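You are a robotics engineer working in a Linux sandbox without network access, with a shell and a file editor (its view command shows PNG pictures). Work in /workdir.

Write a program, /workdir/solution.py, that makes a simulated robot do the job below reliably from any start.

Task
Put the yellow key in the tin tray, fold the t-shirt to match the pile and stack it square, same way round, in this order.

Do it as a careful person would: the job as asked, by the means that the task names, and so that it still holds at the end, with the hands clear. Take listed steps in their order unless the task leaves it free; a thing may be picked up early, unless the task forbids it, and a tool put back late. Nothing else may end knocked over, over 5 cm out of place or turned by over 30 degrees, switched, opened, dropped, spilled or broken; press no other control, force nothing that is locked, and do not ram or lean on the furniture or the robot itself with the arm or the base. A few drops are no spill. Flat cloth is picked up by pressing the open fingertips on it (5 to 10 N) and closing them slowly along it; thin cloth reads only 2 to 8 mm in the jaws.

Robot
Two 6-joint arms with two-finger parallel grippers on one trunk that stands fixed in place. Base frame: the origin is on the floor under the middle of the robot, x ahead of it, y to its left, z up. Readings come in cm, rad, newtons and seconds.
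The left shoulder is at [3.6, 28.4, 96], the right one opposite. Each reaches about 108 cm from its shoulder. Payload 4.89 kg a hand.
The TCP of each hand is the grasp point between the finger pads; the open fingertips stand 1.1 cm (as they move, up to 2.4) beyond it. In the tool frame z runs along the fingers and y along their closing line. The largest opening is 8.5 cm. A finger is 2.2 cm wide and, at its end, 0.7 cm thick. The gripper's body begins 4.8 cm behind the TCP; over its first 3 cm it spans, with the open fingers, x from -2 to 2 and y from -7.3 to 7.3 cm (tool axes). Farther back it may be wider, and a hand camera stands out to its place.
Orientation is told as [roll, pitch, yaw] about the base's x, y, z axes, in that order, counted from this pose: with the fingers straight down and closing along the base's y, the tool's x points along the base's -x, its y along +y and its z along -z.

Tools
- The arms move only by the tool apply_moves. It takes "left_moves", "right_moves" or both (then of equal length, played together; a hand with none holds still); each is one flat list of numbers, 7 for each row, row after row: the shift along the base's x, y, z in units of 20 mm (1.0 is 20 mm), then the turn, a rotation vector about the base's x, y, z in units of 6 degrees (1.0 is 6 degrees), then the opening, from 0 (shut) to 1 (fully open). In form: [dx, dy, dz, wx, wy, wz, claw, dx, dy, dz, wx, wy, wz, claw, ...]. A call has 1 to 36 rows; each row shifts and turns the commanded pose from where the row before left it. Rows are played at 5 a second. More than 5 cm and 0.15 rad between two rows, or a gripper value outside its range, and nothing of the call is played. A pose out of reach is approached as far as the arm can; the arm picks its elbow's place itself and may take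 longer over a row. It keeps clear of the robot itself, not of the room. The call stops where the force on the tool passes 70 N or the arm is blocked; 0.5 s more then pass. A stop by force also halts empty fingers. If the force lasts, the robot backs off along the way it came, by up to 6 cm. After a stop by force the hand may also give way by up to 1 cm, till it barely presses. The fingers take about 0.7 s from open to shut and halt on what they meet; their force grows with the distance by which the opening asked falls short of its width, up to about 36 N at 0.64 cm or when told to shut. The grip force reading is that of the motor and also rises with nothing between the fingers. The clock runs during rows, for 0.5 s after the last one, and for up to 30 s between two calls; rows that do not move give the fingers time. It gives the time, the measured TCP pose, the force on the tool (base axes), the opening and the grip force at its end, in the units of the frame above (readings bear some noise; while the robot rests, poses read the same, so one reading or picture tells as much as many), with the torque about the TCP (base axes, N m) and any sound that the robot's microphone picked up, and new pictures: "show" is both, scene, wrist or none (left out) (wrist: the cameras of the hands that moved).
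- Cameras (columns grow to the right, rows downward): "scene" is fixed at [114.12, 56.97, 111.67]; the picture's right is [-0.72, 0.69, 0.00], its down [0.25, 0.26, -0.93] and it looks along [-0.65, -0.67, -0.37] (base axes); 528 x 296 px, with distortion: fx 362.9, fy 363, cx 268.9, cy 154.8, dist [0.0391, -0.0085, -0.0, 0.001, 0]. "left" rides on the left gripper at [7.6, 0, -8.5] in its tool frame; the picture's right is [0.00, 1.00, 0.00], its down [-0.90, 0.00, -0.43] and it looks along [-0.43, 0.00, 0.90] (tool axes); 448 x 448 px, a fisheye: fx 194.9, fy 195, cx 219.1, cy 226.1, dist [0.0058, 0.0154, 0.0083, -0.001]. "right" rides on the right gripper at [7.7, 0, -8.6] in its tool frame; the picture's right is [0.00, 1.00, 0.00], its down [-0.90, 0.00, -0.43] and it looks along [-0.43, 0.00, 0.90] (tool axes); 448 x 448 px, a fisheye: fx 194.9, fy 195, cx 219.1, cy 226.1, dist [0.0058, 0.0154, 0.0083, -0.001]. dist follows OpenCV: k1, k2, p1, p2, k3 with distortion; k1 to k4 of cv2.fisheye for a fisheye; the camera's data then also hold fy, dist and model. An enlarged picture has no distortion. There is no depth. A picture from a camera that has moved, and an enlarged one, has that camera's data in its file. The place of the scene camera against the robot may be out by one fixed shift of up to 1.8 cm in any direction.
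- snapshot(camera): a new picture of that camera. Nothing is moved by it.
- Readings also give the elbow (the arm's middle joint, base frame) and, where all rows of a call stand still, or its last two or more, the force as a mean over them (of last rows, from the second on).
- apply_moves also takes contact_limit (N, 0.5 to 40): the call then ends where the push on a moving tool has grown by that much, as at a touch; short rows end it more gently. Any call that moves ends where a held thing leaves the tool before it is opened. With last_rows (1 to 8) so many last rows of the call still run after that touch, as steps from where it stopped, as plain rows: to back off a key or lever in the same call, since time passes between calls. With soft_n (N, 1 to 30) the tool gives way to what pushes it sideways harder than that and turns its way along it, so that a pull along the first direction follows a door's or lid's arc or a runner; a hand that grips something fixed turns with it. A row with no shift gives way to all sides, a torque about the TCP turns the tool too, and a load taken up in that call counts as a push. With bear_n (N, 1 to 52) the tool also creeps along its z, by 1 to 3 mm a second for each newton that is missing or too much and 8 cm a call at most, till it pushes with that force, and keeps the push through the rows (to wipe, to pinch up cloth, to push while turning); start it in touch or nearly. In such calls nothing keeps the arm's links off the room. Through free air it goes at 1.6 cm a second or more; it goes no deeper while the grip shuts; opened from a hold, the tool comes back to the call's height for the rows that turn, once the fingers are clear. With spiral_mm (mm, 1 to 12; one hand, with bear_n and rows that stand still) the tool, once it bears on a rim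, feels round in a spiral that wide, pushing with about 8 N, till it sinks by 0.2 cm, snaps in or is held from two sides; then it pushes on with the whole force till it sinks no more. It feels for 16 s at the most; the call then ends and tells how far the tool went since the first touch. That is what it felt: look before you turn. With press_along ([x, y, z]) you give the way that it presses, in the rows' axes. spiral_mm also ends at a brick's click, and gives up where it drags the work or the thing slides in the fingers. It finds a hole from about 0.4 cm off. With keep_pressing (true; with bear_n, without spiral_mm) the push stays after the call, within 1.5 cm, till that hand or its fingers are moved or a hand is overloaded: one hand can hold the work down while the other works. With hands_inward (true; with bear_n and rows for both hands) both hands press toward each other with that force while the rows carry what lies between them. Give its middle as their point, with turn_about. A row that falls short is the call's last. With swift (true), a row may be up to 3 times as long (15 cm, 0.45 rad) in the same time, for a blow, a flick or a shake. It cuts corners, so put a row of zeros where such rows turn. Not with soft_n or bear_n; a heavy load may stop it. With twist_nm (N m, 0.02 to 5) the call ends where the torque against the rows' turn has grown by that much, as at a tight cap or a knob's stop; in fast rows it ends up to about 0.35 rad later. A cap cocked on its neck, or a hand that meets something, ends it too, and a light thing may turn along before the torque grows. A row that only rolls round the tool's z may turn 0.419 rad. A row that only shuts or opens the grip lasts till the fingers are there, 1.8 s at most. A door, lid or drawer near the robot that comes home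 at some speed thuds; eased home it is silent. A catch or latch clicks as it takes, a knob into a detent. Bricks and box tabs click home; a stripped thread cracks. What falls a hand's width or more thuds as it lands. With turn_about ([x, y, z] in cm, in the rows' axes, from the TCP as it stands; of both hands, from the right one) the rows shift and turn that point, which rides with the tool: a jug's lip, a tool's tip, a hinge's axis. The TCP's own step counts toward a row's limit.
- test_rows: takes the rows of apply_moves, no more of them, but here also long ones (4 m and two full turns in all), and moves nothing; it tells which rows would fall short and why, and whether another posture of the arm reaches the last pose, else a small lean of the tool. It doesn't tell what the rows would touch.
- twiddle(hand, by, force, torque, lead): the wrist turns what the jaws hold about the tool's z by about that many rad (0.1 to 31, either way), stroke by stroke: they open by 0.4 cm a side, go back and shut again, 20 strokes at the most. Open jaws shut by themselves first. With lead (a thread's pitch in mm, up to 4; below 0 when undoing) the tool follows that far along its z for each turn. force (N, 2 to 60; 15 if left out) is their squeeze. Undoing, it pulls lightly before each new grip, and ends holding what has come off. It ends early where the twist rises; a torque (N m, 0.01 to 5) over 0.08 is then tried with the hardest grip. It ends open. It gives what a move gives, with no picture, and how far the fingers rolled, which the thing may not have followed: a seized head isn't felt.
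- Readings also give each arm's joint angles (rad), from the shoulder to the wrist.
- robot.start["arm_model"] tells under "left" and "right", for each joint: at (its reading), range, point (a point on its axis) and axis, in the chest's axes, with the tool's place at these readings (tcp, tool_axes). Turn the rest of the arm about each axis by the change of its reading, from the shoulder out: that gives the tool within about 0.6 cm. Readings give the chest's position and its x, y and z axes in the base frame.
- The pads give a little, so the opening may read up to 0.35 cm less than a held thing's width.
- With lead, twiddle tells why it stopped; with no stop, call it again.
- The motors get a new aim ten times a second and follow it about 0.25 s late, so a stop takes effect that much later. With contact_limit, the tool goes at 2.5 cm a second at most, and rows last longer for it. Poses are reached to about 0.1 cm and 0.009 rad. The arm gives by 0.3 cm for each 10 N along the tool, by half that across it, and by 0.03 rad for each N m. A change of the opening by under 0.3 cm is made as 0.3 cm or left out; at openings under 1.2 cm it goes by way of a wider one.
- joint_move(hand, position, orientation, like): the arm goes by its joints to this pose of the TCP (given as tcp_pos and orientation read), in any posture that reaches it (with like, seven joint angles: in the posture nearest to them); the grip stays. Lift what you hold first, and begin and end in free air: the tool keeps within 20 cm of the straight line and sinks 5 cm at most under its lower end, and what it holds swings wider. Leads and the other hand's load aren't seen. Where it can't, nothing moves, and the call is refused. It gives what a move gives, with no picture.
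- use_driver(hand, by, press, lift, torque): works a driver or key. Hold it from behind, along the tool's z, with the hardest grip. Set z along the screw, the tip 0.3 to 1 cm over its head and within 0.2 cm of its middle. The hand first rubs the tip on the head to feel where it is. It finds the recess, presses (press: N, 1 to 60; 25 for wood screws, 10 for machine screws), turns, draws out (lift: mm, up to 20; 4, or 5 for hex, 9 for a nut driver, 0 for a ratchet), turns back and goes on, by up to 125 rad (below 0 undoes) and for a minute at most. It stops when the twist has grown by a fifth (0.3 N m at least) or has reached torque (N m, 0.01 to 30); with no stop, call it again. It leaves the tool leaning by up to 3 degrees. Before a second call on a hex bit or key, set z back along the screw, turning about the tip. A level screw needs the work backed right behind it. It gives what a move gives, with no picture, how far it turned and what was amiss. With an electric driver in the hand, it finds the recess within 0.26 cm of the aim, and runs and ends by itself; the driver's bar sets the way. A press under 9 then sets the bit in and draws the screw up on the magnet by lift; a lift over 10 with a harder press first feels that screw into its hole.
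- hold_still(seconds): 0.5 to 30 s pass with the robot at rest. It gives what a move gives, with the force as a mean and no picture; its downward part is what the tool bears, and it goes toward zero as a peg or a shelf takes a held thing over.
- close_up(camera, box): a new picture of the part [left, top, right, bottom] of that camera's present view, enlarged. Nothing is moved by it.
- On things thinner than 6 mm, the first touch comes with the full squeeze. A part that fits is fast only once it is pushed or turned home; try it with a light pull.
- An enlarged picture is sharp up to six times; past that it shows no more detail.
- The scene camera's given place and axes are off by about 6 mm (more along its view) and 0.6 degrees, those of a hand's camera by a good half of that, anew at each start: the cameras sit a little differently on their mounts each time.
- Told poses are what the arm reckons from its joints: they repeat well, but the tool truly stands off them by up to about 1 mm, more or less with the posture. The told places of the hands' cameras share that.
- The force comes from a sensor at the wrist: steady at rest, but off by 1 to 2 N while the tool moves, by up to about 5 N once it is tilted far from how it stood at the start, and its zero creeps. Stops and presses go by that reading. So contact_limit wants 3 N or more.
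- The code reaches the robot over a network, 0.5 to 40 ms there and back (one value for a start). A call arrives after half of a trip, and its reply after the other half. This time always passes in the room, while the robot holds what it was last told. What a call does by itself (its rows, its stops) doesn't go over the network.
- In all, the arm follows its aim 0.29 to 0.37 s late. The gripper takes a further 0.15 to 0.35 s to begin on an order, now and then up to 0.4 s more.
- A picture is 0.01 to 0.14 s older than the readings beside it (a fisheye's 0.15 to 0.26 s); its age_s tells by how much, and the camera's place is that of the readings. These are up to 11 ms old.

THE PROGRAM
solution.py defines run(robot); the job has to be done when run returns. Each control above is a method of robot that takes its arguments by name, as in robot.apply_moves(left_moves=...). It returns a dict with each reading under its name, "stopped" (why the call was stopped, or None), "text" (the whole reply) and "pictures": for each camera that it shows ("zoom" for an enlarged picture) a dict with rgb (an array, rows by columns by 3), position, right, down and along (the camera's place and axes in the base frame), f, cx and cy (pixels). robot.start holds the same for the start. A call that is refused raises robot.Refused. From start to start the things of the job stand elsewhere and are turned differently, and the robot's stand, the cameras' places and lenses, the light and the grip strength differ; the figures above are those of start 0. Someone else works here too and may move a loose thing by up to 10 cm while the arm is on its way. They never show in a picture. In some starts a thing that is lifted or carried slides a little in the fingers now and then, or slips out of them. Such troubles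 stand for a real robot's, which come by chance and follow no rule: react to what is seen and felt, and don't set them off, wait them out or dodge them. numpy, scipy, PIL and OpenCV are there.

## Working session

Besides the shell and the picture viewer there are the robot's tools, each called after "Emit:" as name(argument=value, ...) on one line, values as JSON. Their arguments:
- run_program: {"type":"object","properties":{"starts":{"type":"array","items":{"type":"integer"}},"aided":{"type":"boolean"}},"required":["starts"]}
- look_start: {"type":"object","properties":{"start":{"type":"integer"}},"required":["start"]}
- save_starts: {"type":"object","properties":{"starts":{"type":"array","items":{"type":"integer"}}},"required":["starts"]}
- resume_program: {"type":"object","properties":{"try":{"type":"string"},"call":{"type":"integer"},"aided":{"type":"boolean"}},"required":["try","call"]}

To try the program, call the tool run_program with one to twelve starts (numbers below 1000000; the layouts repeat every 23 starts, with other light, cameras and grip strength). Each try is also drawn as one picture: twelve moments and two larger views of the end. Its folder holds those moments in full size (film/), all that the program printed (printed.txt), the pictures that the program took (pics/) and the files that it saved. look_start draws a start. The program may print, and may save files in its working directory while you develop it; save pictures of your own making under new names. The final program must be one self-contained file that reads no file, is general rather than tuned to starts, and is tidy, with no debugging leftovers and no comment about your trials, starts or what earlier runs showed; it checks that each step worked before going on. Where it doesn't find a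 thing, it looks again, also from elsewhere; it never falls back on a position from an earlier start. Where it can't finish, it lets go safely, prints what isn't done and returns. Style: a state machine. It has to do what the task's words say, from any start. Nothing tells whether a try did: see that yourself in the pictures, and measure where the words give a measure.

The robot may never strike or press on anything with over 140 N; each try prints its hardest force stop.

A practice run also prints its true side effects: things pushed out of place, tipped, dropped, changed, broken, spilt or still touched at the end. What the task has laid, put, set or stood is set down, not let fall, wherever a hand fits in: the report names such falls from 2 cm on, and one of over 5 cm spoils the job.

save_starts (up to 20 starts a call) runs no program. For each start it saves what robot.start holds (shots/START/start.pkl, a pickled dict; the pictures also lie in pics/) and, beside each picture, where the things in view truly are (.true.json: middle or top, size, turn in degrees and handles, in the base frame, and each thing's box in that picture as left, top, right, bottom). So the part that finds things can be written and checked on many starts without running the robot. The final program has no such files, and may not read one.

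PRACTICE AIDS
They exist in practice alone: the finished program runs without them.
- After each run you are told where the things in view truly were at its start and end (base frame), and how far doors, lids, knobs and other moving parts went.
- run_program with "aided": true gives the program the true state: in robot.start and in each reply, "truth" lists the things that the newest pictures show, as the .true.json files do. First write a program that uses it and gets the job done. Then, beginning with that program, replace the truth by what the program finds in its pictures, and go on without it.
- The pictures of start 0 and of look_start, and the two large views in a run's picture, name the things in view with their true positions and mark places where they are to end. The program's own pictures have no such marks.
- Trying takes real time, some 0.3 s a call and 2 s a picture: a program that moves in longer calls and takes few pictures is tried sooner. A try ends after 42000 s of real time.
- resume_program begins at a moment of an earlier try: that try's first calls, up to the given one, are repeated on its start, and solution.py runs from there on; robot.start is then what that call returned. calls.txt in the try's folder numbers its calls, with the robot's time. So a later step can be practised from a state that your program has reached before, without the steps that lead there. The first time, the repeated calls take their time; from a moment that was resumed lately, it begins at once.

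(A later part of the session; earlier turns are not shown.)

Emit:
run_program(starts=[1,7,16,21,4,3,5,0,13,17,10,12])

```text
start 1: the program crashed; ended at 23 s after 11 calls; force stops 0; side effects: none; picture: runs/010_start1/film.png
truly, at the start (base frame, cm): yellow key middle [58.7, -4.5, 74.9], turned 12.0 degrees; key tray top [60.0, -22.0, 74.4], turned -90.0 degrees; red t-shirt middle [86.5, 21.0, 74.2], its own corners (two of the hem, then the upper outer ends) [[60.3, 3.1, 74.2], [60.8, 39.6, 74.3], [99.6, 48.2, 74.3], [98.8, -6.7, 74.3]], the middle of its top edge [108.9, 20.7, 74.2], 100% lying open; tin tray middle [60.0, -22.0, 75.1], turned -90.0 degrees; folded red t-shirt middle [84.7, -17.7, 77.1], turned -80.0 degrees; folded red t-shirt middle [85.0, -17.9, 75.0], turned -83.0 degrees
truly, at the end (base frame, cm): yellow key middle [59.9, -22.2, 75.3], turned -2.0 degrees; key tray top [60.0, -22.0, 74.4], turned -90.0 degrees; red t-shirt middle [86.5, 21.0, 74.2], its own corners (two of the hem, then the upper outer ends) [[60.3, 3.1, 74.2], [60.8, 39.6, 74.3], [99.6, 48.2, 74.3], [98.8, -6.7, 74.3]], the middle of its top edge [108.9, 20.7, 74.2], 100% lying open; tin tray middle [60.0, -22.0, 75.1], turned -90.0 degrees; folded red t-shirt middle [84.7, -17.7, 77.1], turned -80.0 degrees; folded red t-shirt middle [85.0, -17.9, 75.0], turned -83.0 degrees
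{'du': 1.5, 'slack': 0.4, 'still': False, 'hem_in': 2.2, 'land': 1.9, 'alpha': 25, 'advance': 0.0, 'beta': 35, 'lift': 8, 'brush': 0.0, 'gamma': 55}
STATE survey 0.0
  #1 t=2.0 real=6 l [77.1, 30.0, 110.9] o=[0, -10, 0] f=[0.6, 0.5, 0.2] gap=8.51 gf=0.1 | r [81.1, -16.0, 104.8] o=[0, -10, 0] f=[-0.3, -0.4, 0.6] gap=8.51 gf=0.0  
STATE take_key 2.0
  #2 t=6.7 real=10 r [59.8, -6.5, 84.2] o=[0, 0, -78] f=[-0.3, -1.1, 0.6] gap=5.02 gf=0.2  
  #3 t=8.3 real=4 r [59.1, -6.3, 78.3] o=[0, 0, -81] f=[-0.5, -0.8, -0.2] gap=5.02 gf=0.1  
  #4 t=10.2 real=4 r [59.1, -6.3, 76.1] o=[0, 0, -81] f=[0.2, 0.9, 1.6] gap=5.02 gf=0.3 STOP stopped in row 7 (right hand): the force on the tool changed 
  #5 t=12.6 real=8 r [59.1, -6.4, 76.8] o=[0, 0, -81] f=[-0.3, -0.3, -0.3] gap=1.91 gf=25.4  
  #6 t=13.7 real=5 r [59.1, -6.4, 83.7] o=[0, 0, -81] f=[-0.7, -0.3, -0.2] gap=1.91 gf=25.4  
STATE put_key 13.7
  #7 t=15.4 real=8 r [60.7, -23.6, 85.8] o=[0, 0, -92] f=[-0.1, 0.7, 0.4] gap=1.91 gf=25.3  
  #8 t=16.9 real=6 r [59.8, -24.2, 78.4] o=[0, 0, -92] f=[0.0, -0.4, 0.0] gap=1.91 gf=25.3  
  #9 t=18.4 real=6 r [59.9, -24.2, 77.1] o=[0, 0, -92] f=[-0.6, -0.4, 2.1] gap=1.91 gf=25.0 STOP stopped in row 5 (right hand): the force on the tool changed 
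  #10 t=20.1 real=5 r [59.9, -24.2, 83.2] o=[0, 0, -92] f=[-0.4, -1.1, 0.3] gap=3.4 gf=0.0  
STATE check_key 20.1
  #11 t=23.5 real=10 r [69.0, -22.3, 90.7] o=[0, -10, 0] f=[-1.3, -0.6, 0.2] gap=8.51 gf=0.0  
Traceback (most recent call last):
  File "solution.py", line 773, in run
    _run(Spy(robot))
    ~~~~^^^^^^^^^^^^
  File "solution.py", line 751, in run
    state = state()
  File "solution.py", line 559, in check_key
    raise Trouble('the key is not inside the tray')
<run_path>.Trouble: the key is not inside the tray

start 7: the program crashed; ended at 23 s after 11 calls; force stops 0; side effects: none; picture: runs/010_start7/film.png
truly, at the start (base frame, cm): yellow key middle [60.9, -5.4, 74.9], turned -78.0 degrees; key tray top [60.0, -22.0, 74.4], turned -90.0 degrees; red t-shirt middle [84.8, 27.8, 74.2], its own corners (two of the hem, then the upper outer ends) [[58.2, 10.6, 74.2], [59.5, 47.0, 74.3], [98.5, 54.8, 74.3], [96.5, 0.0, 74.3]], the middle of its top edge [107.2, 27.0, 74.2], 100% lying open; tin tray middle [60.0, -22.0, 75.1], turned -90.0 degrees; folded red t-shirt middle [81.8, -16.7, 77.1], turned -84.0 degrees; folded red t-shirt middle [82.1, -17.1, 75.0], turned -86.0 degrees
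truly, at the end (base frame, cm): yellow key middle [60.1, -21.8, 75.3], turned -7.0 degrees; key tray top [60.0, -22.0, 74.4], turned -90.0 degrees; red t-shirt middle [84.8, 27.8, 74.2], its own corners (two of the hem, then the upper outer ends) [[58.2, 10.6, 74.2], [59.5, 47.0, 74.3], [98.5, 54.8, 74.3], [96.5, 0.0, 74.3]], the middle of its top edge [107.2, 27.0, 74.2], 100% lying open; tin tray middle [60.0, -22.0, 75.1], turned -90.0 degrees; folded red t-shirt middle [81.8, -16.7, 77.1], turned -84.0 degrees; folded red t-shirt middle [82.1, -17.1, 75.0], turned -86.0 degrees
{'du': 1.5, 'slack': 0.4, 'still': True, 'hem_in': 1.3, 'land': 1.9, 'alpha': 25, 'advance': 1.0, 'beta': 35, 'lift': 8, 'brush': 0.0, 'gamma': 55}
STATE survey 0.0
  #1 t=2.0 real=7 l [77.2, 30.0, 110.9] o=[0, -10, 0] f=[0.0, -0.3, -0.3] gap=8.51 gf=0.1 | r [81.2, -16.0, 104.9] o=[0, -10, 0] f=[-0.1, -0.4, -0.5] gap=8.51 gf=0.1  
STATE take_key 2.0
  #2 t=6.0 real=10 r [59.4, -6.0, 83.3] o=[0, 0, 6] f=[0.1, -0.2, -0.2] gap=5.05 gf=0.0  
  #3 t=7.5 real=4 r [59.5, -6.0, 77.3] o=[0, 0, 12] f=[0.0, 0.2, 0.5] gap=5.05 gf=0.0  
  #4 t=9.0 real=4 r [59.5, -6.0, 76.1] o=[0, 0, 12] f=[0.2, 0.1, 0.8] gap=5.05 gf=0.0 STOP stopped in row 5 (right hand): the force on the tool changed 
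  #5 t=11.2 real=6 r [59.5, -6.0, 76.7] o=[0, 0, 12] f=[0.1, 0.0, -0.7] gap=2.01 gf=41.5  
  #6 t=12.2 real=4 r [59.5, -6.0, 83.7] o=[0, 0, 12] f=[0.0, 0.1, -1.0] gap=2.01 gf=41.4  
STATE put_key 12.2
  #7 t=15.0 real=12 r [60.2, -24.1, 84.8] o=[0, 0, 90] f=[0.1, 0.2, -0.5] gap=2.01 gf=41.7  
  #8 t=16.4 real=6 r [60.0, -23.3, 78.3] o=[0, 0, 85] f=[-0.1, 0.1, -0.3] gap=2.01 gf=41.9  
  #9 t=17.9 real=7 r [60.1, -23.3, 77.0] o=[0, 0, 85] f=[-0.4, 0.3, 1.3] gap=2.01 gf=41.6 STOP stopped in row 5 (right hand): the force on the tool changed 
  #10 t=19.5 real=5 r [60.0, -23.3, 83.0] o=[0, 0, 85] f=[0.0, 0.2, -0.4] gap=3.46 gf=0.1  
STATE check_key 19.5
  #11 t=22.5 real=8 r [69.2, -21.5, 90.7] o=[0, -10, 0] f=[-0.3, 0.0, -0.4] gap=8.51 gf=0.1  
Traceback (most recent call last):
  File "solution.py", line 773, in run
    _run(Spy(robot))
    ~~~~^^^^^^^^^^^^
  File "solution.py", line 751, in run
    state = state()
  File "solution.py", line 559, in check_key
    raise Trouble('the key is not inside the tray')
<run_path>.Trouble: the key is not inside the tray

start 16: the program crashed; ended at 69 s after 32 calls; force stops 0; side effects: shop tee is still touched; picture: runs/010_start16/film.png
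truly, at the start (base frame, cm): yellow key middle [54.5, -4.2, 74.9], turned 170.0 degrees; key tray top [55.0, -27.0, 74.4], turned -90.0 degrees; red t-shirt middle [76.1, 20.8, 74.2], its own corners (two of the hem, then the upper outer ends) [[50.3, 2.3, 74.2], [50.0, 38.8, 74.3], [88.5, 48.4, 74.3], [89.1, -6.5, 74.3]], the middle of its top edge [98.5, 21.0, 74.2], 100% lying open; tin tray middle [55.0, -27.0, 75.1], turned -90.0 degrees; folded red t-shirt middle [80.1, -27.6, 77.1], turned -76.0 degrees; folded red t-shirt middle [80.3, -27.7, 75.0], turned -79.0 degrees
truly, at the end (base frame, cm): yellow key middle [54.9, -27.1, 75.3], turned 180.0 degrees; key tray top [55.0, -27.0, 74.4], turned -90.0 degrees; red t-shirt middle [59.0, 20.4, 75.1], its own corners (two of the hem, then the upper outer ends) [[34.1, 13.6, 78.1], [34.5, 26.0, 78.0], [71.8, 15.8, 76.5], [71.7, 24.6, 75.7]], the middle of its top edge [81.1, 19.7, 74.2], 51% lying open
eal=21 l [86.4, 46.2, 76.5] o=[0, 0, 1] f=[-0.7, 0.5, 2.2] gap=3.6 gf=0.3 STOP stopped in row 4 (left hand): the force on the tool changed  
  #24 t=50.3 real=57 l [86.5, 44.5, 76.6] o=[0, 0, 1] f=[-0.2, 2.5, 6.2] gap=0.4 gf=7.1  
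  #25 t=53.8 real=93 l [87.9, 16.2, 77.6] o=[38, -8, 1] f=[0.4, -1.0, 1.2] gap=0.4 gf=7.1  
  #26 t=56.1 real=40 l [85.9, 11.7, 84.6] o=[38, -8, 1] f=[1.1, -0.8, 0.9] gap=2.2 gf=0.0  
  #27 t=58.2 real=5 l [79.4, 20.2, 106.9] o=[0, -10, 0] f=[0.3, 0.1, -0.1] gap=8.52 gf=0.0  
edges [-9.4 -9.4 -9.2 -9.  -9.2] [ 9.6  9.8 10.  10.4 10.8] share 0.88
STATE fold_hem 58.2
  #28 t=61.8 real=16 l [51.0, 27.6, 77.9] o=[0, 0, -88] f=[0.0, 0.1, 0.7] gap=3.6 gf=0.1 | r [50.8, 12.8, 77.8] o=[0, 0, 92] f=[0.4, -0.2, 0.4] gap=3.68 gf=0.0  
  #29 t=63.2 real=42 l [51.0, 27.6, 76.9] o=[0, 0, -88] f=[0.1, 0.3, 3.0] gap=3.64 gf=0.4 STOP stopped in row 5 (left hand): the force on the tool changed  
  #30 t=64.6 real=43 r [50.8, 12.9, 77.0] o=[0, 0, 92] f=[0.9, 0.6, 2.3] gap=3.68 gf=0.1 STOP stopped in row 4 (right hand): the force on the tool changed 
  #31 t=67.1 real=109 l [52.7, 27.6, 77.0] o=[0, 0, -88] f=[-2.4, -0.2, 7.9] gap=0.32 gf=5.9 | r [52.6, 13.0, 77.0] o=[0, 0, 92] f=[-1.0, -0.5, 5.0] gap=0.28 gf=9.9  
  #32 t=69.3 real=72 l [34.8, 27.3, 81.4] o=[16, 0, -88] f=[0.2, 0.3, 0.4] gap=0.28 gf=5.0 | r [34.0, 12.5, 81.6] o=[-17, 0, 92] f=[1.0, -1.2, -0.4] gap=0.24 gf=9.3  SHORT time: 69.3
left_tcp_pos: [34.77, 27.29, 81.42]
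left_orientation: [0.274, -0.004, -1.543]
left_wrist_force: [0.2, 0.3, 0.4]
left_ft_torque: [-0.07, 0.09, -0.02]
left_finger_gap: 0.28
left_finger_force: 5.0
left_joint angles: [0.061, -0.023, 0.0, 2.787, 3.039, 1.592, -1.484]
left_elbow: [5.0, 41.39, 1
Traceback (most recent call last):
  File "solution.py", line 773, in run
    _run(Spy(robot))
    ~~~~^^^^^^^^^^^^
  File "solution.py", line 751, in run
    state = state()
  File "solution.py", line 662, in fold_hem
    reply = arms.move(arms.shift(HANDS, 3 * UP - self.strip.along(1, 0)), both(crease, -21, 6, 20),
  File "solution.py", line 419, in move
    raise Trouble('a hand did not get where it was sent')
<run_path>.Trouble: a hand did not get where it was sent

start 21: the program crashed; ended at 25 s after 12 calls; force stops 0; side effects: none; picture: runs/010_start21/film.png
truly, at the start (base frame, cm): yellow key middle [67.2, -3.7, 74.9], turned -78.0 degrees; key tray top [60.0, -27.0, 74.4], turned -90.0 degrees; red t-shirt middle [76.6, 23.6, 74.2], its own corners (two of the hem, then the upper outer ends) [[50.7, 5.3, 74.2], [50.6, 41.7, 74.3], [89.2, 51.1, 74.3], [89.4, -3.8, 74.3]], the middle of its top edge [99.0, 23.7, 74.2], 100% lying open; tin tray middle [60.0, -27.0, 75.1], turned -90.0 degrees; folded red t-shirt middle [90.8, -22.3, 77.1], turned -80.0 degrees; folded red t-shirt middle [91.0, -22.5, 75.0], turned -83.0 degrees
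truly, at the end (base frame, cm): yellow key middle [59.6, -26.4, 75.3], turned -5.0 degrees; key tray top [60.0, -27.0, 74.4], turned -90.0 degrees; red t-shirt middle [76.6, 23.6, 74.2], its own corners (two of the hem, then the upper outer ends) [[50.7, 5.3, 74.2], [50.6, 41.7, 74.3], [89.2, 51.1, 74.3], [89.4, -3.8, 74.3]], the middle of its top edge [99.0, 23.7, 74.2], 100% lying open; tin tray middle [60.0, -27.0, 75.1], turned -90.0 degrees; folded red t-shirt middle [90.8, -22.3, 77.1], turned -80.0 degrees; folded red t-shirt middle [91.0, -22.5, 75.0], turned -83.0 degrees
{'du': 1.5, 'slack': 0.4, 'still': False, 'hem_in': 1.3, 'land': 1.9, 'alpha': 25, 'advance': 1.0, 'beta': 35, 'lift': 14, 'brush': 0.0, 'gamma': 55}
STATE survey 0.0
  #1 t=2.1 real=6 l [77.1, 30.0, 110.9] o=[0, -10, 0] f=[0.0, -0.7, -0.8] gap=8.5 gf=0.0 | r [81.1, -16.0, 104.8] o=[0, -10, 0] f=[0.0, 0.5, -0.7] gap=8.5 gf=0.1  
STATE take_key 2.1
  #2 t=6.0 real=11 r [65.2, -3.8, 84.8] o=[0, 0, 3] f=[0.3, 0.0, 0.1] gap=4.95 gf=0.1  
  #3 t=7.4 real=4 r [64.5, -3.6, 79.0] o=[0, 0, 12] f=[0.0, 0.1, 0.5] gap=4.95 gf=0.0  
  #4 t=9.5 real=5 r [64.5, -3.5, 76.1] o=[0, 0, 12] f=[-0.2, 0.1, 1.3] gap=4.95 gf=0.0 STOP stopped in row 8 (right hand): the force on the tool changed 
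  #5 t=11.8 real=7 r [64.5, -3.5, 76.7] o=[0, 0, 12] f=[0.0, 0.5, -0.4] gap=1.87 gf=19.5  
  #6 t=12.8 real=4 r [64.5, -3.6, 83.7] o=[0, 0, 12] f=[0.4, 0.4, -0.5] gap=1.87 gf=19.4  
STATE put_key 12.8
  #7 t=15.6 real=12 r [60.2, -27.5, 86.4] o=[0, 0, 90] f=[0.0, 0.4, -0.8] gap=1.87 gf=19.3  
  #8 t=16.9 real=5 r [59.2, -29.5, 85.2] o=[-1, 0, 90] f=[-0.3, 0.8, 0.0] gap=1.87 gf=19.3  
  #9 t=18.6 real=7 r [59.4, -29.1, 78.4] o=[0, 0, 90] f=[-0.1, 0.6, 0.1] gap=1.87 gf=19.2  
  #10 t=20.0 real=6 r [59.4, -29.0, 77.1] o=[0, 0, 90] f=[0.5, 1.0, 1.8] gap=1.87 gf=18.9 STOP stopped in row 5 (right hand): the force on the tool changed 
  #11 t=21.7 real=5 r [59.4, -29.1, 83.1] o=[0, 0, 90] f=[0.2, -0.1, -0.2] gap=3.35 gf=0.1  
STATE check_key 21.7
  #12 t=24.7 real=9 r [68.5, -27.2, 90.6] o=[0, -10, 0] f=[-0.5, 0.4, -0.4] gap=8.5 gf=0.1  
Traceback (most recent call last):
  File "solution.py", line 773, in run
    _run(Spy(robot))
    ~~~~^^^^^^^^^^^^
  File "solution.py", line 751, in run
    state = state()
  File "solution.py", line 559, in check_key
    raise Trouble('the key is not inside the tray')
<run_path>.Trouble: the key is not inside the tray

start 4: the program crashed; ended at 2 s after 1 calls; force stops 0; side effects: none; picture: runs/010_start4/film.png
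truly, at the start (base frame, cm): yellow key middle [49.8, -9.5, 74.9], turned -152.0 degrees; key tray top [55.0, -27.0, 74.4], turned -90.0 degrees; red t-shirt middle [78.4, 20.3, 74.2], its own corners (two of the hem, then the upper outer ends) [[50.5, 5.2, 74.2], [54.7, 41.4, 74.2], [94.2, 46.1, 74.3], [87.8, -8.5, 74.3]], the middle of its top edge [100.6, 17.7, 74.2], 100% lying open; tin tray middle [55.0, -27.0, 75.1], turned -90.0 degrees; folded red t-shirt middle [86.2, -23.1, 77.1], turned -107.0 degrees; folded red t-shirt middle [85.8, -23.9, 75.0], turned -110.0 degrees
truly, at the end (base frame, cm): yellow key middle [49.8, -9.5, 74.9], turned -152.0 degrees; key tray top [55.0, -27.0, 74.4], turned -90.0 degrees; red t-shirt middle [78.4, 20.3, 74.2], its own corners (two of the hem, then the upper outer ends) [[50.5, 5.2, 74.2], [54.7, 41.4, 74.2], [94.2, 46.1, 74.3], [87.8, -8.5, 74.3]], the middle of its top edge [100.6, 17.7, 74.2], 100% lying open; folded red t-shirt middle [86.2, -23.1, 77.1], turned -107.0 degrees; folded red t-shirt middle [85.8, -23.9, 75.0], turned -110.0 degrees; tin tray middle [55.0, -27.0, 75.1], turned -90.0 degrees
{'du': 2.2, 'slack': 0.4, 'still': True, 'hem_in': 2.2, 'land': 1.9, 'alpha': 25, 'advance': 0.5, 'beta': 35, 'lift': 8, 'brush': 0.0, 'gamma': 45}
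STATE survey 0.0
  #1 t=2.1 real=7 l [77.1, 30.0, 110.9] o=[0, -10, 0] f=[-0.4, -0.7, 0.5] gap=8.52 gf=0.0 | r [81.0, -16.0, 104.9] o=[0, -10, 0] f=[-0.1, -0.5, 1.0] gap=8.52 gf=0.1  
Traceback (most recent call last):
  File "solution.py", line 773, in run
    _run(Spy(robot))
    ~~~~^^^^^^^^^^^^
  File "solution.py", line 751, in run
    state = state()
  File "solution.py", line 503, in survey
    raise Trouble(f'the {name} is not in view')
<run_path>.Trouble: the key is not in view

start 3: the program crashed; ended at 12 s after 6 calls; force stops 0; side effects: none; picture: runs/010_start3/film.png
truly, at the start (base frame, cm): yellow key middle [59.6, 4.9, 74.9], turned 97.0 degrees; key tray top [57.4, -8.5, 74.4], turned 11.0 degrees; red t-shirt middle [80.3, 40.1, 74.2], its own corners (two of the hem, then the upper outer ends) [[53.4, 23.2, 74.2], [55.3, 59.7, 74.3], [94.4, 66.9, 74.3], [91.6, 12.1, 74.3]], the middle of its top edge [102.7, 39.0, 74.2], 100% lying open; tin tray middle [57.4, -8.5, 75.1], turned 11.0 degrees; folded red t-shirt middle [83.1, -6.4, 77.1], turned -100.0 degrees; folded red t-shirt middle [82.7, -7.8, 75.0], turned -103.0 degrees
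truly, at the end (base frame, cm): yellow key middle [54.4, 5.2, 74.9], turned 96.0 degrees; key tray top [57.4, -8.5, 74.4], turned 11.0 degrees; red t-shirt middle [80.3, 40.1, 74.2], its own corners (two of the hem, then the upper outer ends) [[53.4, 23.2, 74.2], [55.3, 59.7, 74.3], [94.4, 66.9, 74.3], [91.6, 12.1, 74.3]], the middle of its top edge [102.7, 39.0, 74.2], 100% lying open; tin tray middle [57.4, -8.5, 75.1], turned 11.0 degrees; folded red t-shirt middle [83.1, -6.4, 77.1], turned -100.0 degrees; folded red t-shirt middle [82.7, -7.8, 75.0], turned -103.0 degrees
{'du': 2.2, 'slack': 0.4, 'still': False, 'hem_in': 1.3, 'land': 1.9, 'alpha': 12, 'advance': 0.0, 'beta': 35, 'lift': 8, 'brush': 0.0, 'gamma': 55}
STATE survey 0.0
  #1 t=2.1 real=8 l [77.1, 30.1, 111.0] o=[0, -10, 0] f=[-0.4, 0.3, -1.1] gap=8.51 gf=0.0 | r [81.1, -16.1, 104.9] o=[0, -10, 0] f=[0.3, -0.3, -0.7] gap=8.51 gf=0.1  
STATE take_key 2.1
  #2 t=6.3 real=10 r [61.9, 4.9, 84.4] o=[0, 0, 6] f=[-0.5, -0.3, 0.0] gap=4.99 gf=0.0  
  #3 t=7.8 real=4 r [61.5, 5.2, 78.6] o=[0, 0, 6] f=[-0.3, 0.3, -0.2] gap=4.99 gf=0.0  
  #4 t=9.7 real=4 r [61.6, 5.2, 76.1] o=[0, 0, 6] f=[0.1, -0.4, 1.2] gap=4.99 gf=0.1 STOP stopped in row 7 (right hand): the force on the tool changed 
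  #5 t=11.4 real=4 r [61.6, 5.2, 76.7] o=[0, 0, 6] f=[-0.2, -0.1, -0.2] gap=1.28 gf=0.1  
  #6 t=12.4 real=3 r [61.6, 5.2, 83.7] o=[0, 0, 6] f=[-0.5, 0.4, -1.5] gap=1.28 gf=0.0  
Traceback (most recent call last):
  File "solution.py", line 773, in run
    _run(Spy(robot))
    ~~~~^^^^^^^^^^^^
  File "solution.py", line 751, in run
    state = state()
  File "solution.py", line 529, in take_key
    raise Trouble('the key is not in the fingers')
<run_path>.Trouble: the key is not in the fingers

start 5: the program crashed; ended at 69 s after 30 calls; force stops 0; side effects: shop tee is still touched; picture: runs/010_start5/film.png
truly, at the start (base frame, cm): yellow key middle [62.5, 2.3, 74.9], turned 111.0 degrees; key tray top [65.0, -12.0, 74.4], turned -90.0 degrees; red t-shirt middle [88.0, 38.8, 74.2], its own corners (two of the hem, then the upper outer ends) [[59.0, 25.9, 74.2], [66.0, 61.7, 74.3], [105.7, 63.3, 74.3], [95.2, 9.4, 74.3]], the middle of its top edge [110.0, 34.5, 74.2], 100% lying open; tin tray middle [65.0, -12.0, 75.1], turned -90.0 degrees; folded red t-shirt middle [90.2, -9.7, 77.1], turned -103.0 degrees; folded red t-shirt middle [89.8, -10.8, 75.0], turned -106.0 degrees
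truly, at the end (base frame, cm): yellow key middle [64.8, -11.9, 75.3], turned 177.0 degrees; key tray top [65.0, -12.0, 74.4], turned -90.0 degrees; red t-shirt middle [63.5, 36.7, 75.1], its own corners (two of the hem, then the upper outer ends) [[39.2, 28.6, 78.2], [39.5, 49.0, 75.9], [75.4, 32.1, 76.7], [76.4, 41.4, 75.6]], the middle of its top edge [85.5, 37.4, 74.2], 52% lying open
0, -7] f=[0.3, -0.5, 2.1] gap=3.6 gf=0.4 STOP stopped in row 4 (left hand): the force on the tool changed  
  #22 t=49.0 real=54 l [103.2, 59.6, 76.7] o=[0, -20, -7] f=[0.0, 1.1, 5.1] gap=0.36 gf=20.5  
  #23 t=52.6 real=99 l [99.5, 31.4, 77.7] o=[39, -8, -11] f=[-0.2, 0.2, 1.7] gap=0.36 gf=21.2  
  #24 t=54.9 real=37 l [96.5, 27.0, 84.7] o=[39, -9, -12] f=[-0.4, -0.5, 1.3] gap=2.23 gf=0.0  
  #25 t=57.0 real=5 l [91.1, 39.0, 107.0] o=[0, -10, 0] f=[-0.3, -0.7, 0.6] gap=8.52 gf=0.1  
edges [-11.4 -11.1 -10.8 -10.3 -10.4] [10.4  9.5  7.8  8.5  9.4] share 0.85
STATE fold_hem 57.0
  #26 t=61.3 real=21 l [66.5, 52.8, 77.9] o=[0, 0, -106] f=[0.3, -0.4, 0.4] gap=3.65 gf=0.0 | r [62.8, 37.7, 77.8] o=[0, -16, 74] f=[-0.2, 0.3, 0.3] gap=3.65 gf=0.2  
  #27 t=62.8 real=46 l [66.6, 52.8, 76.7] o=[0, 0, -106] f=[0.2, -1.0, 2.2] gap=3.67 gf=0.0 STOP stopped in row 5 (left hand): the force on the tool changed  
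  #28 t=64.1 real=38 r [62.8, 37.7, 77.2] o=[0, -16, 74] f=[-0.6, 0.0, 1.7] gap=3.65 gf=0.0 STOP stopped in row 4 (right hand): the force on the tool changed 
  #29 t=66.6 real=105 l [68.3, 52.4, 76.8] o=[0, 0, -106] f=[-1.4, -0.2, 4.7] gap=0.36 gf=4.9 | r [64.4, 37.2, 77.2] o=[0, -16, 74] f=[-2.2, 1.5, 5.5] gap=0.41 gf=6.7  
  #30 t=69.3 real=84 l [39.9, 44.0, 81.7] o=[17, 0, -89] f=[0.5, -0.5, 0.1] gap=0.36 gf=4.4 | r [39.9, 29.1, 81.7] o=[-18, -2, 91] f=[-0.8, 1.0, -0.2] gap=0.31 gf=4.0  SHORT time: 69.3
left_tcp_pos: [39.91, 43.99, 81.71]
left_orientation: [0.305, 0.003, -1.557]
left_wrist_force: [0.5, -0.5, 0.1]
left_ft_torque: [0.06, 0.1, 0.0]
left_finger_gap: 0.36
left_finger_force: 4.4
left_joint angles: [-0.592, -0.031, 0.0, 2.786, 3.016, 1.408, -2.128]
left_elbow: [5.29, 40.69, 138
Traceback (most recent call last):
  File "solution.py", line 773, in run
    _run(Spy(robot))
    ~~~~^^^^^^^^^^^^
  File "solution.py", line 751, in run
    state = state()
  File "solution.py", line 662, in fold_hem
    reply = arms.move(arms.shift(HANDS, 3 * UP - self.strip.along(1, 0)), both(crease, -21, 6, 20),
  File "solution.py", line 419, in move
    raise Trouble('a hand did not get where it was sent')
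<run_path>.Trouble: a hand did not get where it was sent

start 0: the program crashed; ended at 23 s after 11 calls; force stops 0; side effects: none; picture: runs/010_start0/film.png
truly, at the start (base frame, cm): yellow key middle [67.5, -15.9, 74.9], turned 66.0 degrees; key tray top [65.0, -27.0, 74.4], turned -90.0 degrees; red t-shirt middle [88.1, 22.0, 74.2], its own corners (two of the hem, then the upper outer ends) [[63.5, 2.0, 74.2], [60.9, 38.3, 74.3], [98.8, 50.3, 74.3], [102.8, -4.4, 74.3]], the middle of its top edge [110.4, 23.7, 74.2], 100% lying open; tin tray middle [65.0, -27.0, 75.1], turned -90.0 degrees
truly, at the end (base frame, cm): yellow key middle [64.8, -27.2, 75.3], turned 2.0 degrees; key tray top [65.0, -27.0, 74.4], turned -90.0 degrees; red t-shirt middle [88.1, 22.0, 74.2], its own corners (two of the hem, then the upper outer ends) [[63.5, 2.0, 74.2], [60.9, 38.3, 74.3], [98.8, 50.3, 74.3], [102.8, -4.4, 74.3]], the middle of its top edge [110.4, 23.7, 74.2], 100% lying open; tin tray middle [65.0, -27.0, 75.1], turned -90.0 degrees; folded red t-shirt middle [91.4, -22.3, 77.1], turned -92.0 degrees; folded red t-shirt middle [91.1, -23.4, 75.0], turned -95.0 degrees
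{'du': 1.5, 'slack': 0.4, 'still': False, 'hem_in': 2.2, 'land': 2.3, 'alpha': 25, 'advance': 1.0, 'beta': 35, 'lift': 8, 'brush': 0.0, 'gamma': 55}
STATE survey 0.0
  #1 t=2.3 real=6 l [77.1, 30.0, 110.9] o=[0, -10, 0] f=[0.3, 1.0, -0.4] gap=8.5 gf=0.1 | r [81.1, -16.0, 104.9] o=[0, -10, 0] f=[-0.4, -0.6, 0.6] gap=8.5 gf=0.1  
STATE take_key 2.3
  #2 t=6.0 real=10 r [69.9, -16.9, 83.9] o=[0, 0, -27] f=[0.1, -0.3, -0.4] gap=5.0 gf=0.0  
  #3 t=7.5 real=4 r [69.4, -16.9, 78.0] o=[0, 1, -27] f=[-0.5, 0.1, 0.0] gap=5.0 gf=0.0  
  #4 t=9.3 real=4 r [69.4, -16.9, 76.1] o=[0, 0, -27] f=[0.0, 0.0, 0.6] gap=5.0 gf=0.1 STOP stopped in row 6 (right hand): the force on the tool changed 
  #5 t=11.6 real=7 r [69.4, -16.9, 76.7] o=[0, 1, -27] f=[0.2, 0.2, -0.8] gap=1.89 gf=21.3  
  #6 t=12.7 real=4 r [69.3, -16.9, 83.6] o=[0, 1, -27] f=[-0.1, -0.1, -0.6] gap=1.89 gf=21.4  
STATE put_key 12.7
  #7 t=15.2 real=9 r [65.3, -28.7, 85.5] o=[0, -1, -90] f=[0.1, 0.9, -0.2] gap=1.89 gf=21.6  
  #8 t=16.7 real=6 r [64.9, -29.4, 78.3] o=[0, 0, -88] f=[-0.4, 0.4, 0.0] gap=1.89 gf=20.9  
  #9 t=18.1 real=6 r [64.8, -29.4, 77.0] o=[0, 0, -88] f=[0.0, 0.6, 1.1] gap=1.89 gf=21.2 STOP stopped in row 5 (right hand): the force on the tool changed 
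  #10 t=20.0 real=6 r [64.8, -29.4, 83.0] o=[0, 0, -88] f=[-0.2, 0.5, -0.3] gap=3.36 gf=0.0  
STATE check_key 20.0
  #11 t=23.1 real=9 r [73.8, -27.5, 90.8] o=[0, -10, 0] f=[-0.7, 0.4, -0.1] gap=8.5 gf=0.0  
Traceback (most recent call last):
  File "solution.py", line 773, in run
    _run(Spy(robot))
    ~~~~^^^^^^^^^^^^
  File "solution.py", line 751, in run
    state = state()
  File "solution.py", line 559, in check_key
    raise Trouble('the key is not inside the tray')
<run_path>.Trouble: the key is not inside the tray

start 13: the program crashed; ended at 23 s after 11 calls; force stops 0; side effects: none; picture: runs/010_start13/film.png
truly, at the start (base frame, cm): yellow key middle [74.3, -2.8, 74.9], turned -87.0 degrees; key tray top [70.0, -27.0, 74.4], turned -90.0 degrees; red t-shirt middle [93.1, 25.1, 74.2], its own corners (two of the hem, then the upper outer ends) [[63.5, 13.7, 74.2], [72.3, 49.0, 74.3], [112.0, 48.6, 74.3], [98.7, -4.6, 74.3]], the middle of its top edge [114.8, 19.6, 74.2], 100% lying open; tin tray middle [70.0, -27.0, 75.1], turned -90.0 degrees; folded red t-shirt middle [92.1, -30.3, 77.1], turned -98.0 degrees; folded red t-shirt middle [91.7, -31.8, 75.0], turned -101.0 degrees
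truly, at the end (base frame, cm): yellow key middle [70.1, -26.8, 75.3], turned -177.0 degrees; key tray top [70.0, -27.0, 74.4], turned -90.0 degrees; red t-shirt middle [93.1, 25.1, 74.2], its own corners (two of the hem, then the upper outer ends) [[63.5, 13.7, 74.2], [72.3, 49.0, 74.3], [112.0, 48.6, 74.3], [98.7, -4.6, 74.3]], the middle of its top edge [114.8, 19.6, 74.2], 100% lying open; tin tray middle [70.0, -27.0, 75.1], turned -90.0 degrees; folded red t-shirt middle [92.1, -30.3, 77.1], turned -98.0 degrees; folded red t-shirt middle [91.7, -31.8, 75.0], turned -101.0 degrees
{'du': 1.5, 'slack': 0.4, 'still': True, 'hem_in': 2.2, 'land': 1.9, 'alpha': 25, 'advance': 0.5, 'beta': 35, 'lift': 8, 'brush': 0.0, 'gamma': 55}
STATE survey 0.0
  #1 t=1.9 real=7 l [77.2, 30.0, 111.0] o=[0, -10, 0] f=[-0.1, -0.9, 0.4] gap=8.51 gf=0.2 | r [81.1, -16.0, 104.9] o=[0, -10, 0] f=[-0.2, -0.4, 0.5] gap=8.51 gf=0.1  
STATE take_key 1.9
  #2 t=5.7 real=9 r [73.1, -3.0, 82.9] o=[0, 0, -6] f=[0.1, -0.2, 0.1] gap=4.99 gf=0.1  
  #3 t=7.0 real=4 r [72.8, -2.8, 77.2] o=[0, 0, 0] f=[0.2, 0.3, 0.6] gap=4.99 gf=0.1  
  #4 t=8.5 real=4 r [72.8, -2.8, 76.1] o=[0, 0, 0] f=[-0.2, -0.5, 1.6] gap=4.99 gf=0.0 STOP stopped in row 4 (right hand): the force on the tool changed 
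  #5 t=10.9 real=8 r [72.8, -2.8, 76.7] o=[0, 0, 0] f=[-0.2, -0.2, -0.4] gap=2.0 gf=31.7  
  #6 t=12.0 real=5 r [72.9, -2.8, 83.7] o=[0, 0, 0] f=[-0.5, 0.1, -0.7] gap=2.0 gf=30.8  
STATE put_key 12.0
  #7 t=15.1 real=14 r [70.4, -24.8, 84.6] o=[0, 0, -90] f=[-0.1, 0.5, -0.4] gap=2.0 gf=31.8  
  #8 t=16.7 real=5 r [70.0, -25.4, 78.3] o=[0, 0, -90] f=[-0.2, -0.4, 0.1] gap=2.0 gf=31.9  
  #9 t=18.1 real=7 r [70.0, -25.4, 77.1] o=[0, 0, -90] f=[-0.2, 0.2, 1.7] gap=2.0 gf=31.0 STOP stopped in row 5 (right hand): the force on the tool changed 
  #10 t=19.9 real=5 r [70.0, -25.4, 83.1] o=[0, 0, -90] f=[-0.1, 0.1, -0.1] gap=3.36 gf=0.1  
STATE check_key 19.9
  #11 t=23.0 real=10 r [79.2, -27.3, 90.7] o=[0, -10, 0] f=[0.1, 0.2, -0.3] gap=8.51 gf=0.0  
Traceback (most recent call last):
  File "solution.py", line 773, in run
    _run(Spy(robot))
    ~~~~^^^^^^^^^^^^
  File "solution.py", line 751, in run
    state = state()
  File "solution.py", line 559, in check_key
    raise Trouble('the key is not inside the tray')
<run_path>.Trouble: the key is not inside the tray

start 17: the program crashed; ended at 71 s after 30 calls; force stops 0; side effects: shop tee is still touched; picture: runs/010_start17/film.png
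truly, at the start (base frame, cm): yellow key middle [67.9, -19.0, 74.9], turned 48.0 degrees; key tray top [60.0, -32.0, 74.4], turned -90.0 degrees; red t-shirt middle [83.6, 19.0, 74.2], its own corners (two of the hem, then the upper outer ends) [[56.3, 2.8, 74.2], [59.1, 39.1, 74.3], [98.3, 45.4, 74.3], [94.2, -9.3, 74.3]], the middle of its top edge [105.9, 17.3, 74.2], 100% lying open; tin tray middle [60.0, -32.0, 75.1], turned -90.0 degrees; folded red t-shirt middle [93.7, -27.3, 77.1], turned -84.0 degrees; folded red t-shirt middle [94.0, -27.7, 75.0], turned -87.0 degrees
truly, at the end (base frame, cm): yellow key middle [60.0, -32.1, 75.3], turned -2.0 degrees; key tray top [60.0, -32.0, 74.4], turned -90.0 degrees; red t-shirt middle [58.8, 18.2, 75.1], its own corners (two of the hem, then the upper outer ends) [[36.0, 8.5, 79.7], [35.1, 26.4, 78.4], [70.9, 13.0, 76.6], [71.1, 21.4, 75.9]], the middle of its top edge [80.8, 17.2, 74.2], 50% lying open
 43.4, 76.5] o=[0, 0, -5] f=[-0.2, 0.0, 1.8] gap=3.65 gf=0.1 STOP stopped in row 5 (left hand): the force on the tool changed  
  #22 t=50.1 real=55 l [96.5, 41.6, 76.6] o=[0, 0, -5] f=[0.4, 1.8, 5.7] gap=0.35 gf=15.1  
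  #23 t=53.6 real=78 l [95.0, 13.9, 77.9] o=[23, -17, -2] f=[0.7, 0.0, 0.1] gap=0.35 gf=15.3  
  #24 t=56.8 real=55 l [92.6, 9.5, 84.8] o=[23, -17, -2] f=[0.2, -0.6, -0.2] gap=2.24 gf=0.0  
  #25 t=58.9 real=5 l [87.2, 18.9, 107.0] o=[0, -10, 0] f=[1.0, -0.2, 0.0] gap=8.53 gf=0.0  
edges [-9.9 -9.  -8.9 -9.1 -9.8] [ 9.7 10.  10.1 10.3 10.4] share 0.9
STATE fold_hem 58.9
  #26 t=62.5 real=15 l [59.0, 28.5, 77.9] o=[0, 0, -94] f=[0.1, -0.5, 0.1] gap=3.59 gf=0.0 | r [58.8, 13.6, 77.9] o=[0, 0, 86] f=[-0.3, 0.2, 0.8] gap=3.65 gf=0.1  
  #27 t=63.8 real=32 l [59.0, 28.5, 77.0] o=[0, 0, -94] f=[0.0, -0.5, 2.5] gap=3.59 gf=0.5 STOP stopped in row 4 (left hand): the force on the tool changed  
  #28 t=65.2 real=47 r [58.8, 13.7, 77.0] o=[0, 0, 86] f=[-0.3, 0.1, 2.8] gap=3.65 gf=0.1 STOP stopped in row 5 (right hand): the force on the tool changed 
  #29 t=68.4 real=138 l [60.8, 28.4, 77.1] o=[0, 0, -94] f=[-1.1, -0.8, 4.7] gap=0.27 gf=9.0 | r [60.6, 13.5, 77.0] o=[0, 0, 86] f=[-1.8, 0.6, 6.7] gap=0.41 gf=37.2  
  #30 t=70.9 real=88 l [34.9, 26.4, 81.7] o=[17, 0, -90] f=[1.9, -0.2, -0.5] gap=0.27 gf=8.9 | r [34.5, 11.5, 81.7] o=[-17, 0, 90] f=[1.3, 1.1, -0.2] gap=0.35 gf=36.7  SHORT time: 70.9
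left_tcp_pos: [34.92, 26.38, 81.7]
left_orientation: [0.298, 0.001, -1.566]
left_wrist_force: [1.9, -0.2, -0.5]
left_ft_torque: [-0.01, 0.21, 0.01]
left_finger_gap: 0.27
left_finger_force: 8.9
left_joint angles: [0.101, -0.007, 0.0, 2.782, 3.072, 1.604, -1.468]
left_elbow: [5.59, 41.29, 1
Traceback (most recent call last):
  File "solution.py", line 773, in run
    _run(Spy(robot))
    ~~~~^^^^^^^^^^^^
  File "solution.py", line 751, in run
    state = state()
  File "solution.py", line 662, in fold_hem
    reply = arms.move(arms.shift(HANDS, 3 * UP - self.strip.along(1, 0)), both(crease, -21, 6, 20),
  File "solution.py", line 419, in move
    raise Trouble('a hand did not get where it was sent')
<run_path>.Trouble: a hand did not get where it was sent

start 10: the program crashed; ended at 23 s after 11 calls; force stops 0; side effects: none; picture: runs/010_start10/film.png
truly, at the start (base frame, cm): yellow key middle [68.4, -6.5, 74.9], turned -78.0 degrees; key tray top [65.0, -22.0, 74.4], turned -90.0 degrees; red t-shirt middle [82.9, 25.1, 74.2], its own corners (two of the hem, then the upper outer ends) [[57.3, 6.4, 74.2], [56.6, 42.9, 74.3], [95.1, 52.8, 74.3], [96.1, -2.1, 74.3]], the middle of its top edge [105.3, 25.5, 74.2], 100% lying open; tin tray middle [65.0, -22.0, 75.1], turned -90.0 degrees; folded red t-shirt middle [85.2, -21.7, 77.1], turned -90.0 degrees; folded red t-shirt middle [85.0, -22.6, 75.0], turned -92.0 degrees
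truly, at the end (base frame, cm): yellow key middle [64.6, -17.0, 76.2], turned 17.0 degrees; key tray top [65.0, -21.7, 74.4], turned -90.0 degrees; red t-shirt middle [82.9, 25.1, 74.2], its own corners (two of the hem, then the upper outer ends) [[57.3, 6.4, 74.2], [56.6, 42.9, 74.3], [95.1, 52.8, 74.3], [96.1, -2.1, 74.3]], the middle of its top edge [105.3, 25.5, 74.2], 100% lying open; folded red t-shirt middle [85.2, -21.7, 77.1], turned -90.0 degrees; tin tray middle [65.0, -21.7, 75.1], turned -90.0 degrees; folded red t-shirt middle [85.0, -22.6, 75.0], turned -92.0 degrees
{'du': 0.8, 'slack': 0.4, 'still': False, 'hem_in': 2.2, 'land': 1.9, 'alpha': 35, 'advance': 0.5, 'beta': 35, 'lift': 8, 'brush': 0.0, 'gamma': 55}
STATE survey 0.0
  #1 t=2.3 real=8 l [77.1, 30.0, 110.8] o=[0, -10, 0] f=[0.4, -0.2, 0.6] gap=8.52 gf=0.0 | r [81.1, -16.0, 104.9] o=[0, -10, 0] f=[-0.2, -0.2, 0.3] gap=8.52 gf=0.1  
STATE take_key 2.3
  #2 t=6.1 real=10 r [66.5, -6.7, 83.3] o=[0, 0, 0] f=[0.2, 0.2, 0.0] gap=5.0 gf=0.0  
  #3 t=7.6 real=4 r [66.6, -6.4, 77.5] o=[0, 0, 12] f=[0.1, 0.2, 0.4] gap=5.0 gf=0.0  
  #4 t=9.1 real=3 r [66.7, -6.4, 76.1] o=[0, 0, 12] f=[-0.1, -0.3, 1.7] gap=5.0 gf=0.1 STOP stopped in row 5 (right hand): the force on the tool changed 
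  #5 t=11.4 real=6 r [66.7, -6.4, 76.7] o=[0, 0, 12] f=[-0.1, 0.1, 0.0] gap=2.0 gf=24.7  
  #6 t=12.4 real=4 r [66.6, -6.4, 83.7] o=[0, 0, 12] f=[-0.2, 0.2, -0.7] gap=2.0 gf=24.6  
STATE put_key 12.4
  #7 t=15.5 real=11 r [65.0, -23.5, 84.9] o=[0, 0, 90] f=[-0.4, 0.4, 0.1] gap=1.08 gf=0.1 STOP stopped in row 11 (right hand): the held thing left the tool 
  #8 t=17.0 real=4 r [64.4, -23.8, 78.4] o=[0, 0, 90] f=[-0.3, 0.1, 0.4] gap=1.28 gf=0.1  
  #9 t=18.6 real=5 r [64.4, -23.8, 76.8] o=[0, 0, 90] f=[0.2, 0.6, 1.2] gap=1.28 gf=0.0 STOP stopped in row 5 (right hand): the force on the tool changed 
  #10 t=20.2 real=4 r [64.4, -23.8, 82.8] o=[0, 0, 90] f=[-0.1, 0.3, -0.1] gap=3.36 gf=0.0  
STATE check_key 20.2
  #11 t=23.3 real=8 r [73.6, -21.9, 90.8] o=[0, -10, 0] f=[0.3, -0.2, 0.3] gap=8.52 gf=0.0  
Traceback (most recent call last):
  File "solution.py", line 773, in run
    _run(Spy(robot))
    ~~~~^^^^^^^^^^^^
  File "solution.py", line 751, in run
    state = state()
  File "solution.py", line 559, in check_key
    raise Trouble('the key is not inside the tray')
<run_path>.Trouble: the key is not inside the tray

start 12: the program crashed; ended at 25 s after 12 calls; force stops 0; side effects: none; picture: runs/010_start12/film.png
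truly, at the start (base frame, cm): yellow key middle [57.2, 2.5, 74.9], turned -94.0 degrees; key tray top [60.0, -17.0, 74.4], turned -90.0 degrees; red t-shirt middle [80.7, 34.6, 74.2], its own corners (two of the hem, then the upper outer ends) [[54.8, 16.3, 74.2], [54.7, 52.7, 74.3], [93.3, 62.1, 74.3], [93.5, 7.2, 74.3]], the middle of its top edge [103.1, 34.7, 74.2], 100% lying open; tin tray middle [60.0, -17.0, 75.1], turned -90.0 degrees; folded red t-shirt middle [87.0, -17.1, 77.1], turned -80.0 degrees; folded red t-shirt middle [87.3, -17.2, 75.0], turned -83.0 degrees
truly, at the end (base frame, cm): yellow key middle [59.8, -16.8, 75.3], turned 6.0 degrees; key tray top [60.0, -17.0, 74.4], turned -90.0 degrees; red t-shirt middle [80.7, 34.6, 74.2], its own corners (two of the hem, then the upper outer ends) [[54.8, 16.3, 74.2], [54.7, 52.7, 74.3], [93.3, 62.1, 74.3], [93.5, 7.2, 74.3]], the middle of its top edge [103.1, 34.7, 74.2], 100% lying open; tin tray middle [60.0, -17.0, 75.1], turned -90.0 degrees; folded red t-shirt middle [87.0, -17.1, 77.1], turned -80.0 degrees; folded red t-shirt middle [87.3, -17.2, 75.0], turned -83.0 degrees
{'du': 0.8, 'slack': 0.4, 'still': True, 'hem_in': 1.3, 'land': 1.9, 'alpha': 35, 'advance': 0.0, 'beta': 35, 'lift': 3, 'brush': 0.0, 'gamma': 55}
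STATE survey 0.0
  #1 t=2.1 real=7 l [77.1, 30.0, 110.9] o=[0, -10, 0] f=[0.1, 1.5, 0.4] gap=8.53 gf=0.1 | r [81.1, -16.0, 104.9] o=[0, -10, 0] f=[-0.4, 0.5, -0.6] gap=8.53 gf=0.0  
STATE take_key 2.1
  #2 t=6.3 real=11 r [58.5, 2.0, 83.9] o=[0, 0, 0] f=[0.1, -0.2, -0.1] gap=5.0 gf=0.0  
  #3 t=7.6 real=4 r [54.8, 2.4, 83.8] o=[0, 0, 0] f=[0.1, -0.2, -0.1] gap=5.0 gf=0.0  
  #4 t=9.0 real=3 r [54.7, 2.4, 78.0] o=[0, 0, 0] f=[-0.6, -0.3, 0.3] gap=5.0 gf=0.0  
  #5 t=10.7 real=5 r [54.7, 2.4, 76.1] o=[0, 0, 0] f=[0.0, 0.2, 1.5] gap=5.0 gf=0.1 STOP stopped in row 6 (right hand): the force on the tool changed 
  #6 t=13.1 real=8 r [54.7, 2.4, 76.7] o=[0, 0, 0] f=[-0.1, -0.1, -0.8] gap=1.89 gf=20.3  
  #7 t=14.1 real=5 r [54.7, 2.4, 83.7] o=[0, 0, 0] f=[0.1, 0.1, -0.9] gap=1.89 gf=19.2  
STATE put_key 14.1
  #8 t=17.1 real=13 r [60.1, -19.0, 85.5] o=[0, 0, 90] f=[0.1, 0.1, 0.1] gap=1.89 gf=19.7  
  #9 t=18.6 real=5 r [60.1, -19.3, 78.3] o=[0, 0, 92] f=[0.4, 0.0, 0.0] gap=1.89 gf=19.6  
  #10 t=20.0 real=6 r [60.1, -19.4, 77.0] o=[0, 0, 92] f=[-0.6, 0.2, 1.2] gap=1.89 gf=19.7 STOP stopped in row 5 (right hand): the force on the tool changed 
  #11 t=21.6 real=5 r [60.1, -19.4, 83.0] o=[0, 0, 92] f=[0.0, 0.0, -0.8] gap=3.35 gf=0.1  
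STATE check_key 21.6
  #12 t=24.9 real=9 r [69.1, -17.5, 90.7] o=[0, -10, 0] f=[0.0, 0.4, -0.7] gap=8.48 gf=0.0  
Traceback (most recent call last):
  File "solution.py", line 773, in run
    _run(Spy(robot))
    ~~~~^^^^^^^^^^^^
  File "solution.py", line 751, in run
    state = state()
  File "solution.py", line 559, in check_key
    raise Trouble('the key is not inside the tray')
<run_path>.Trouble: the key is not inside the tray
```

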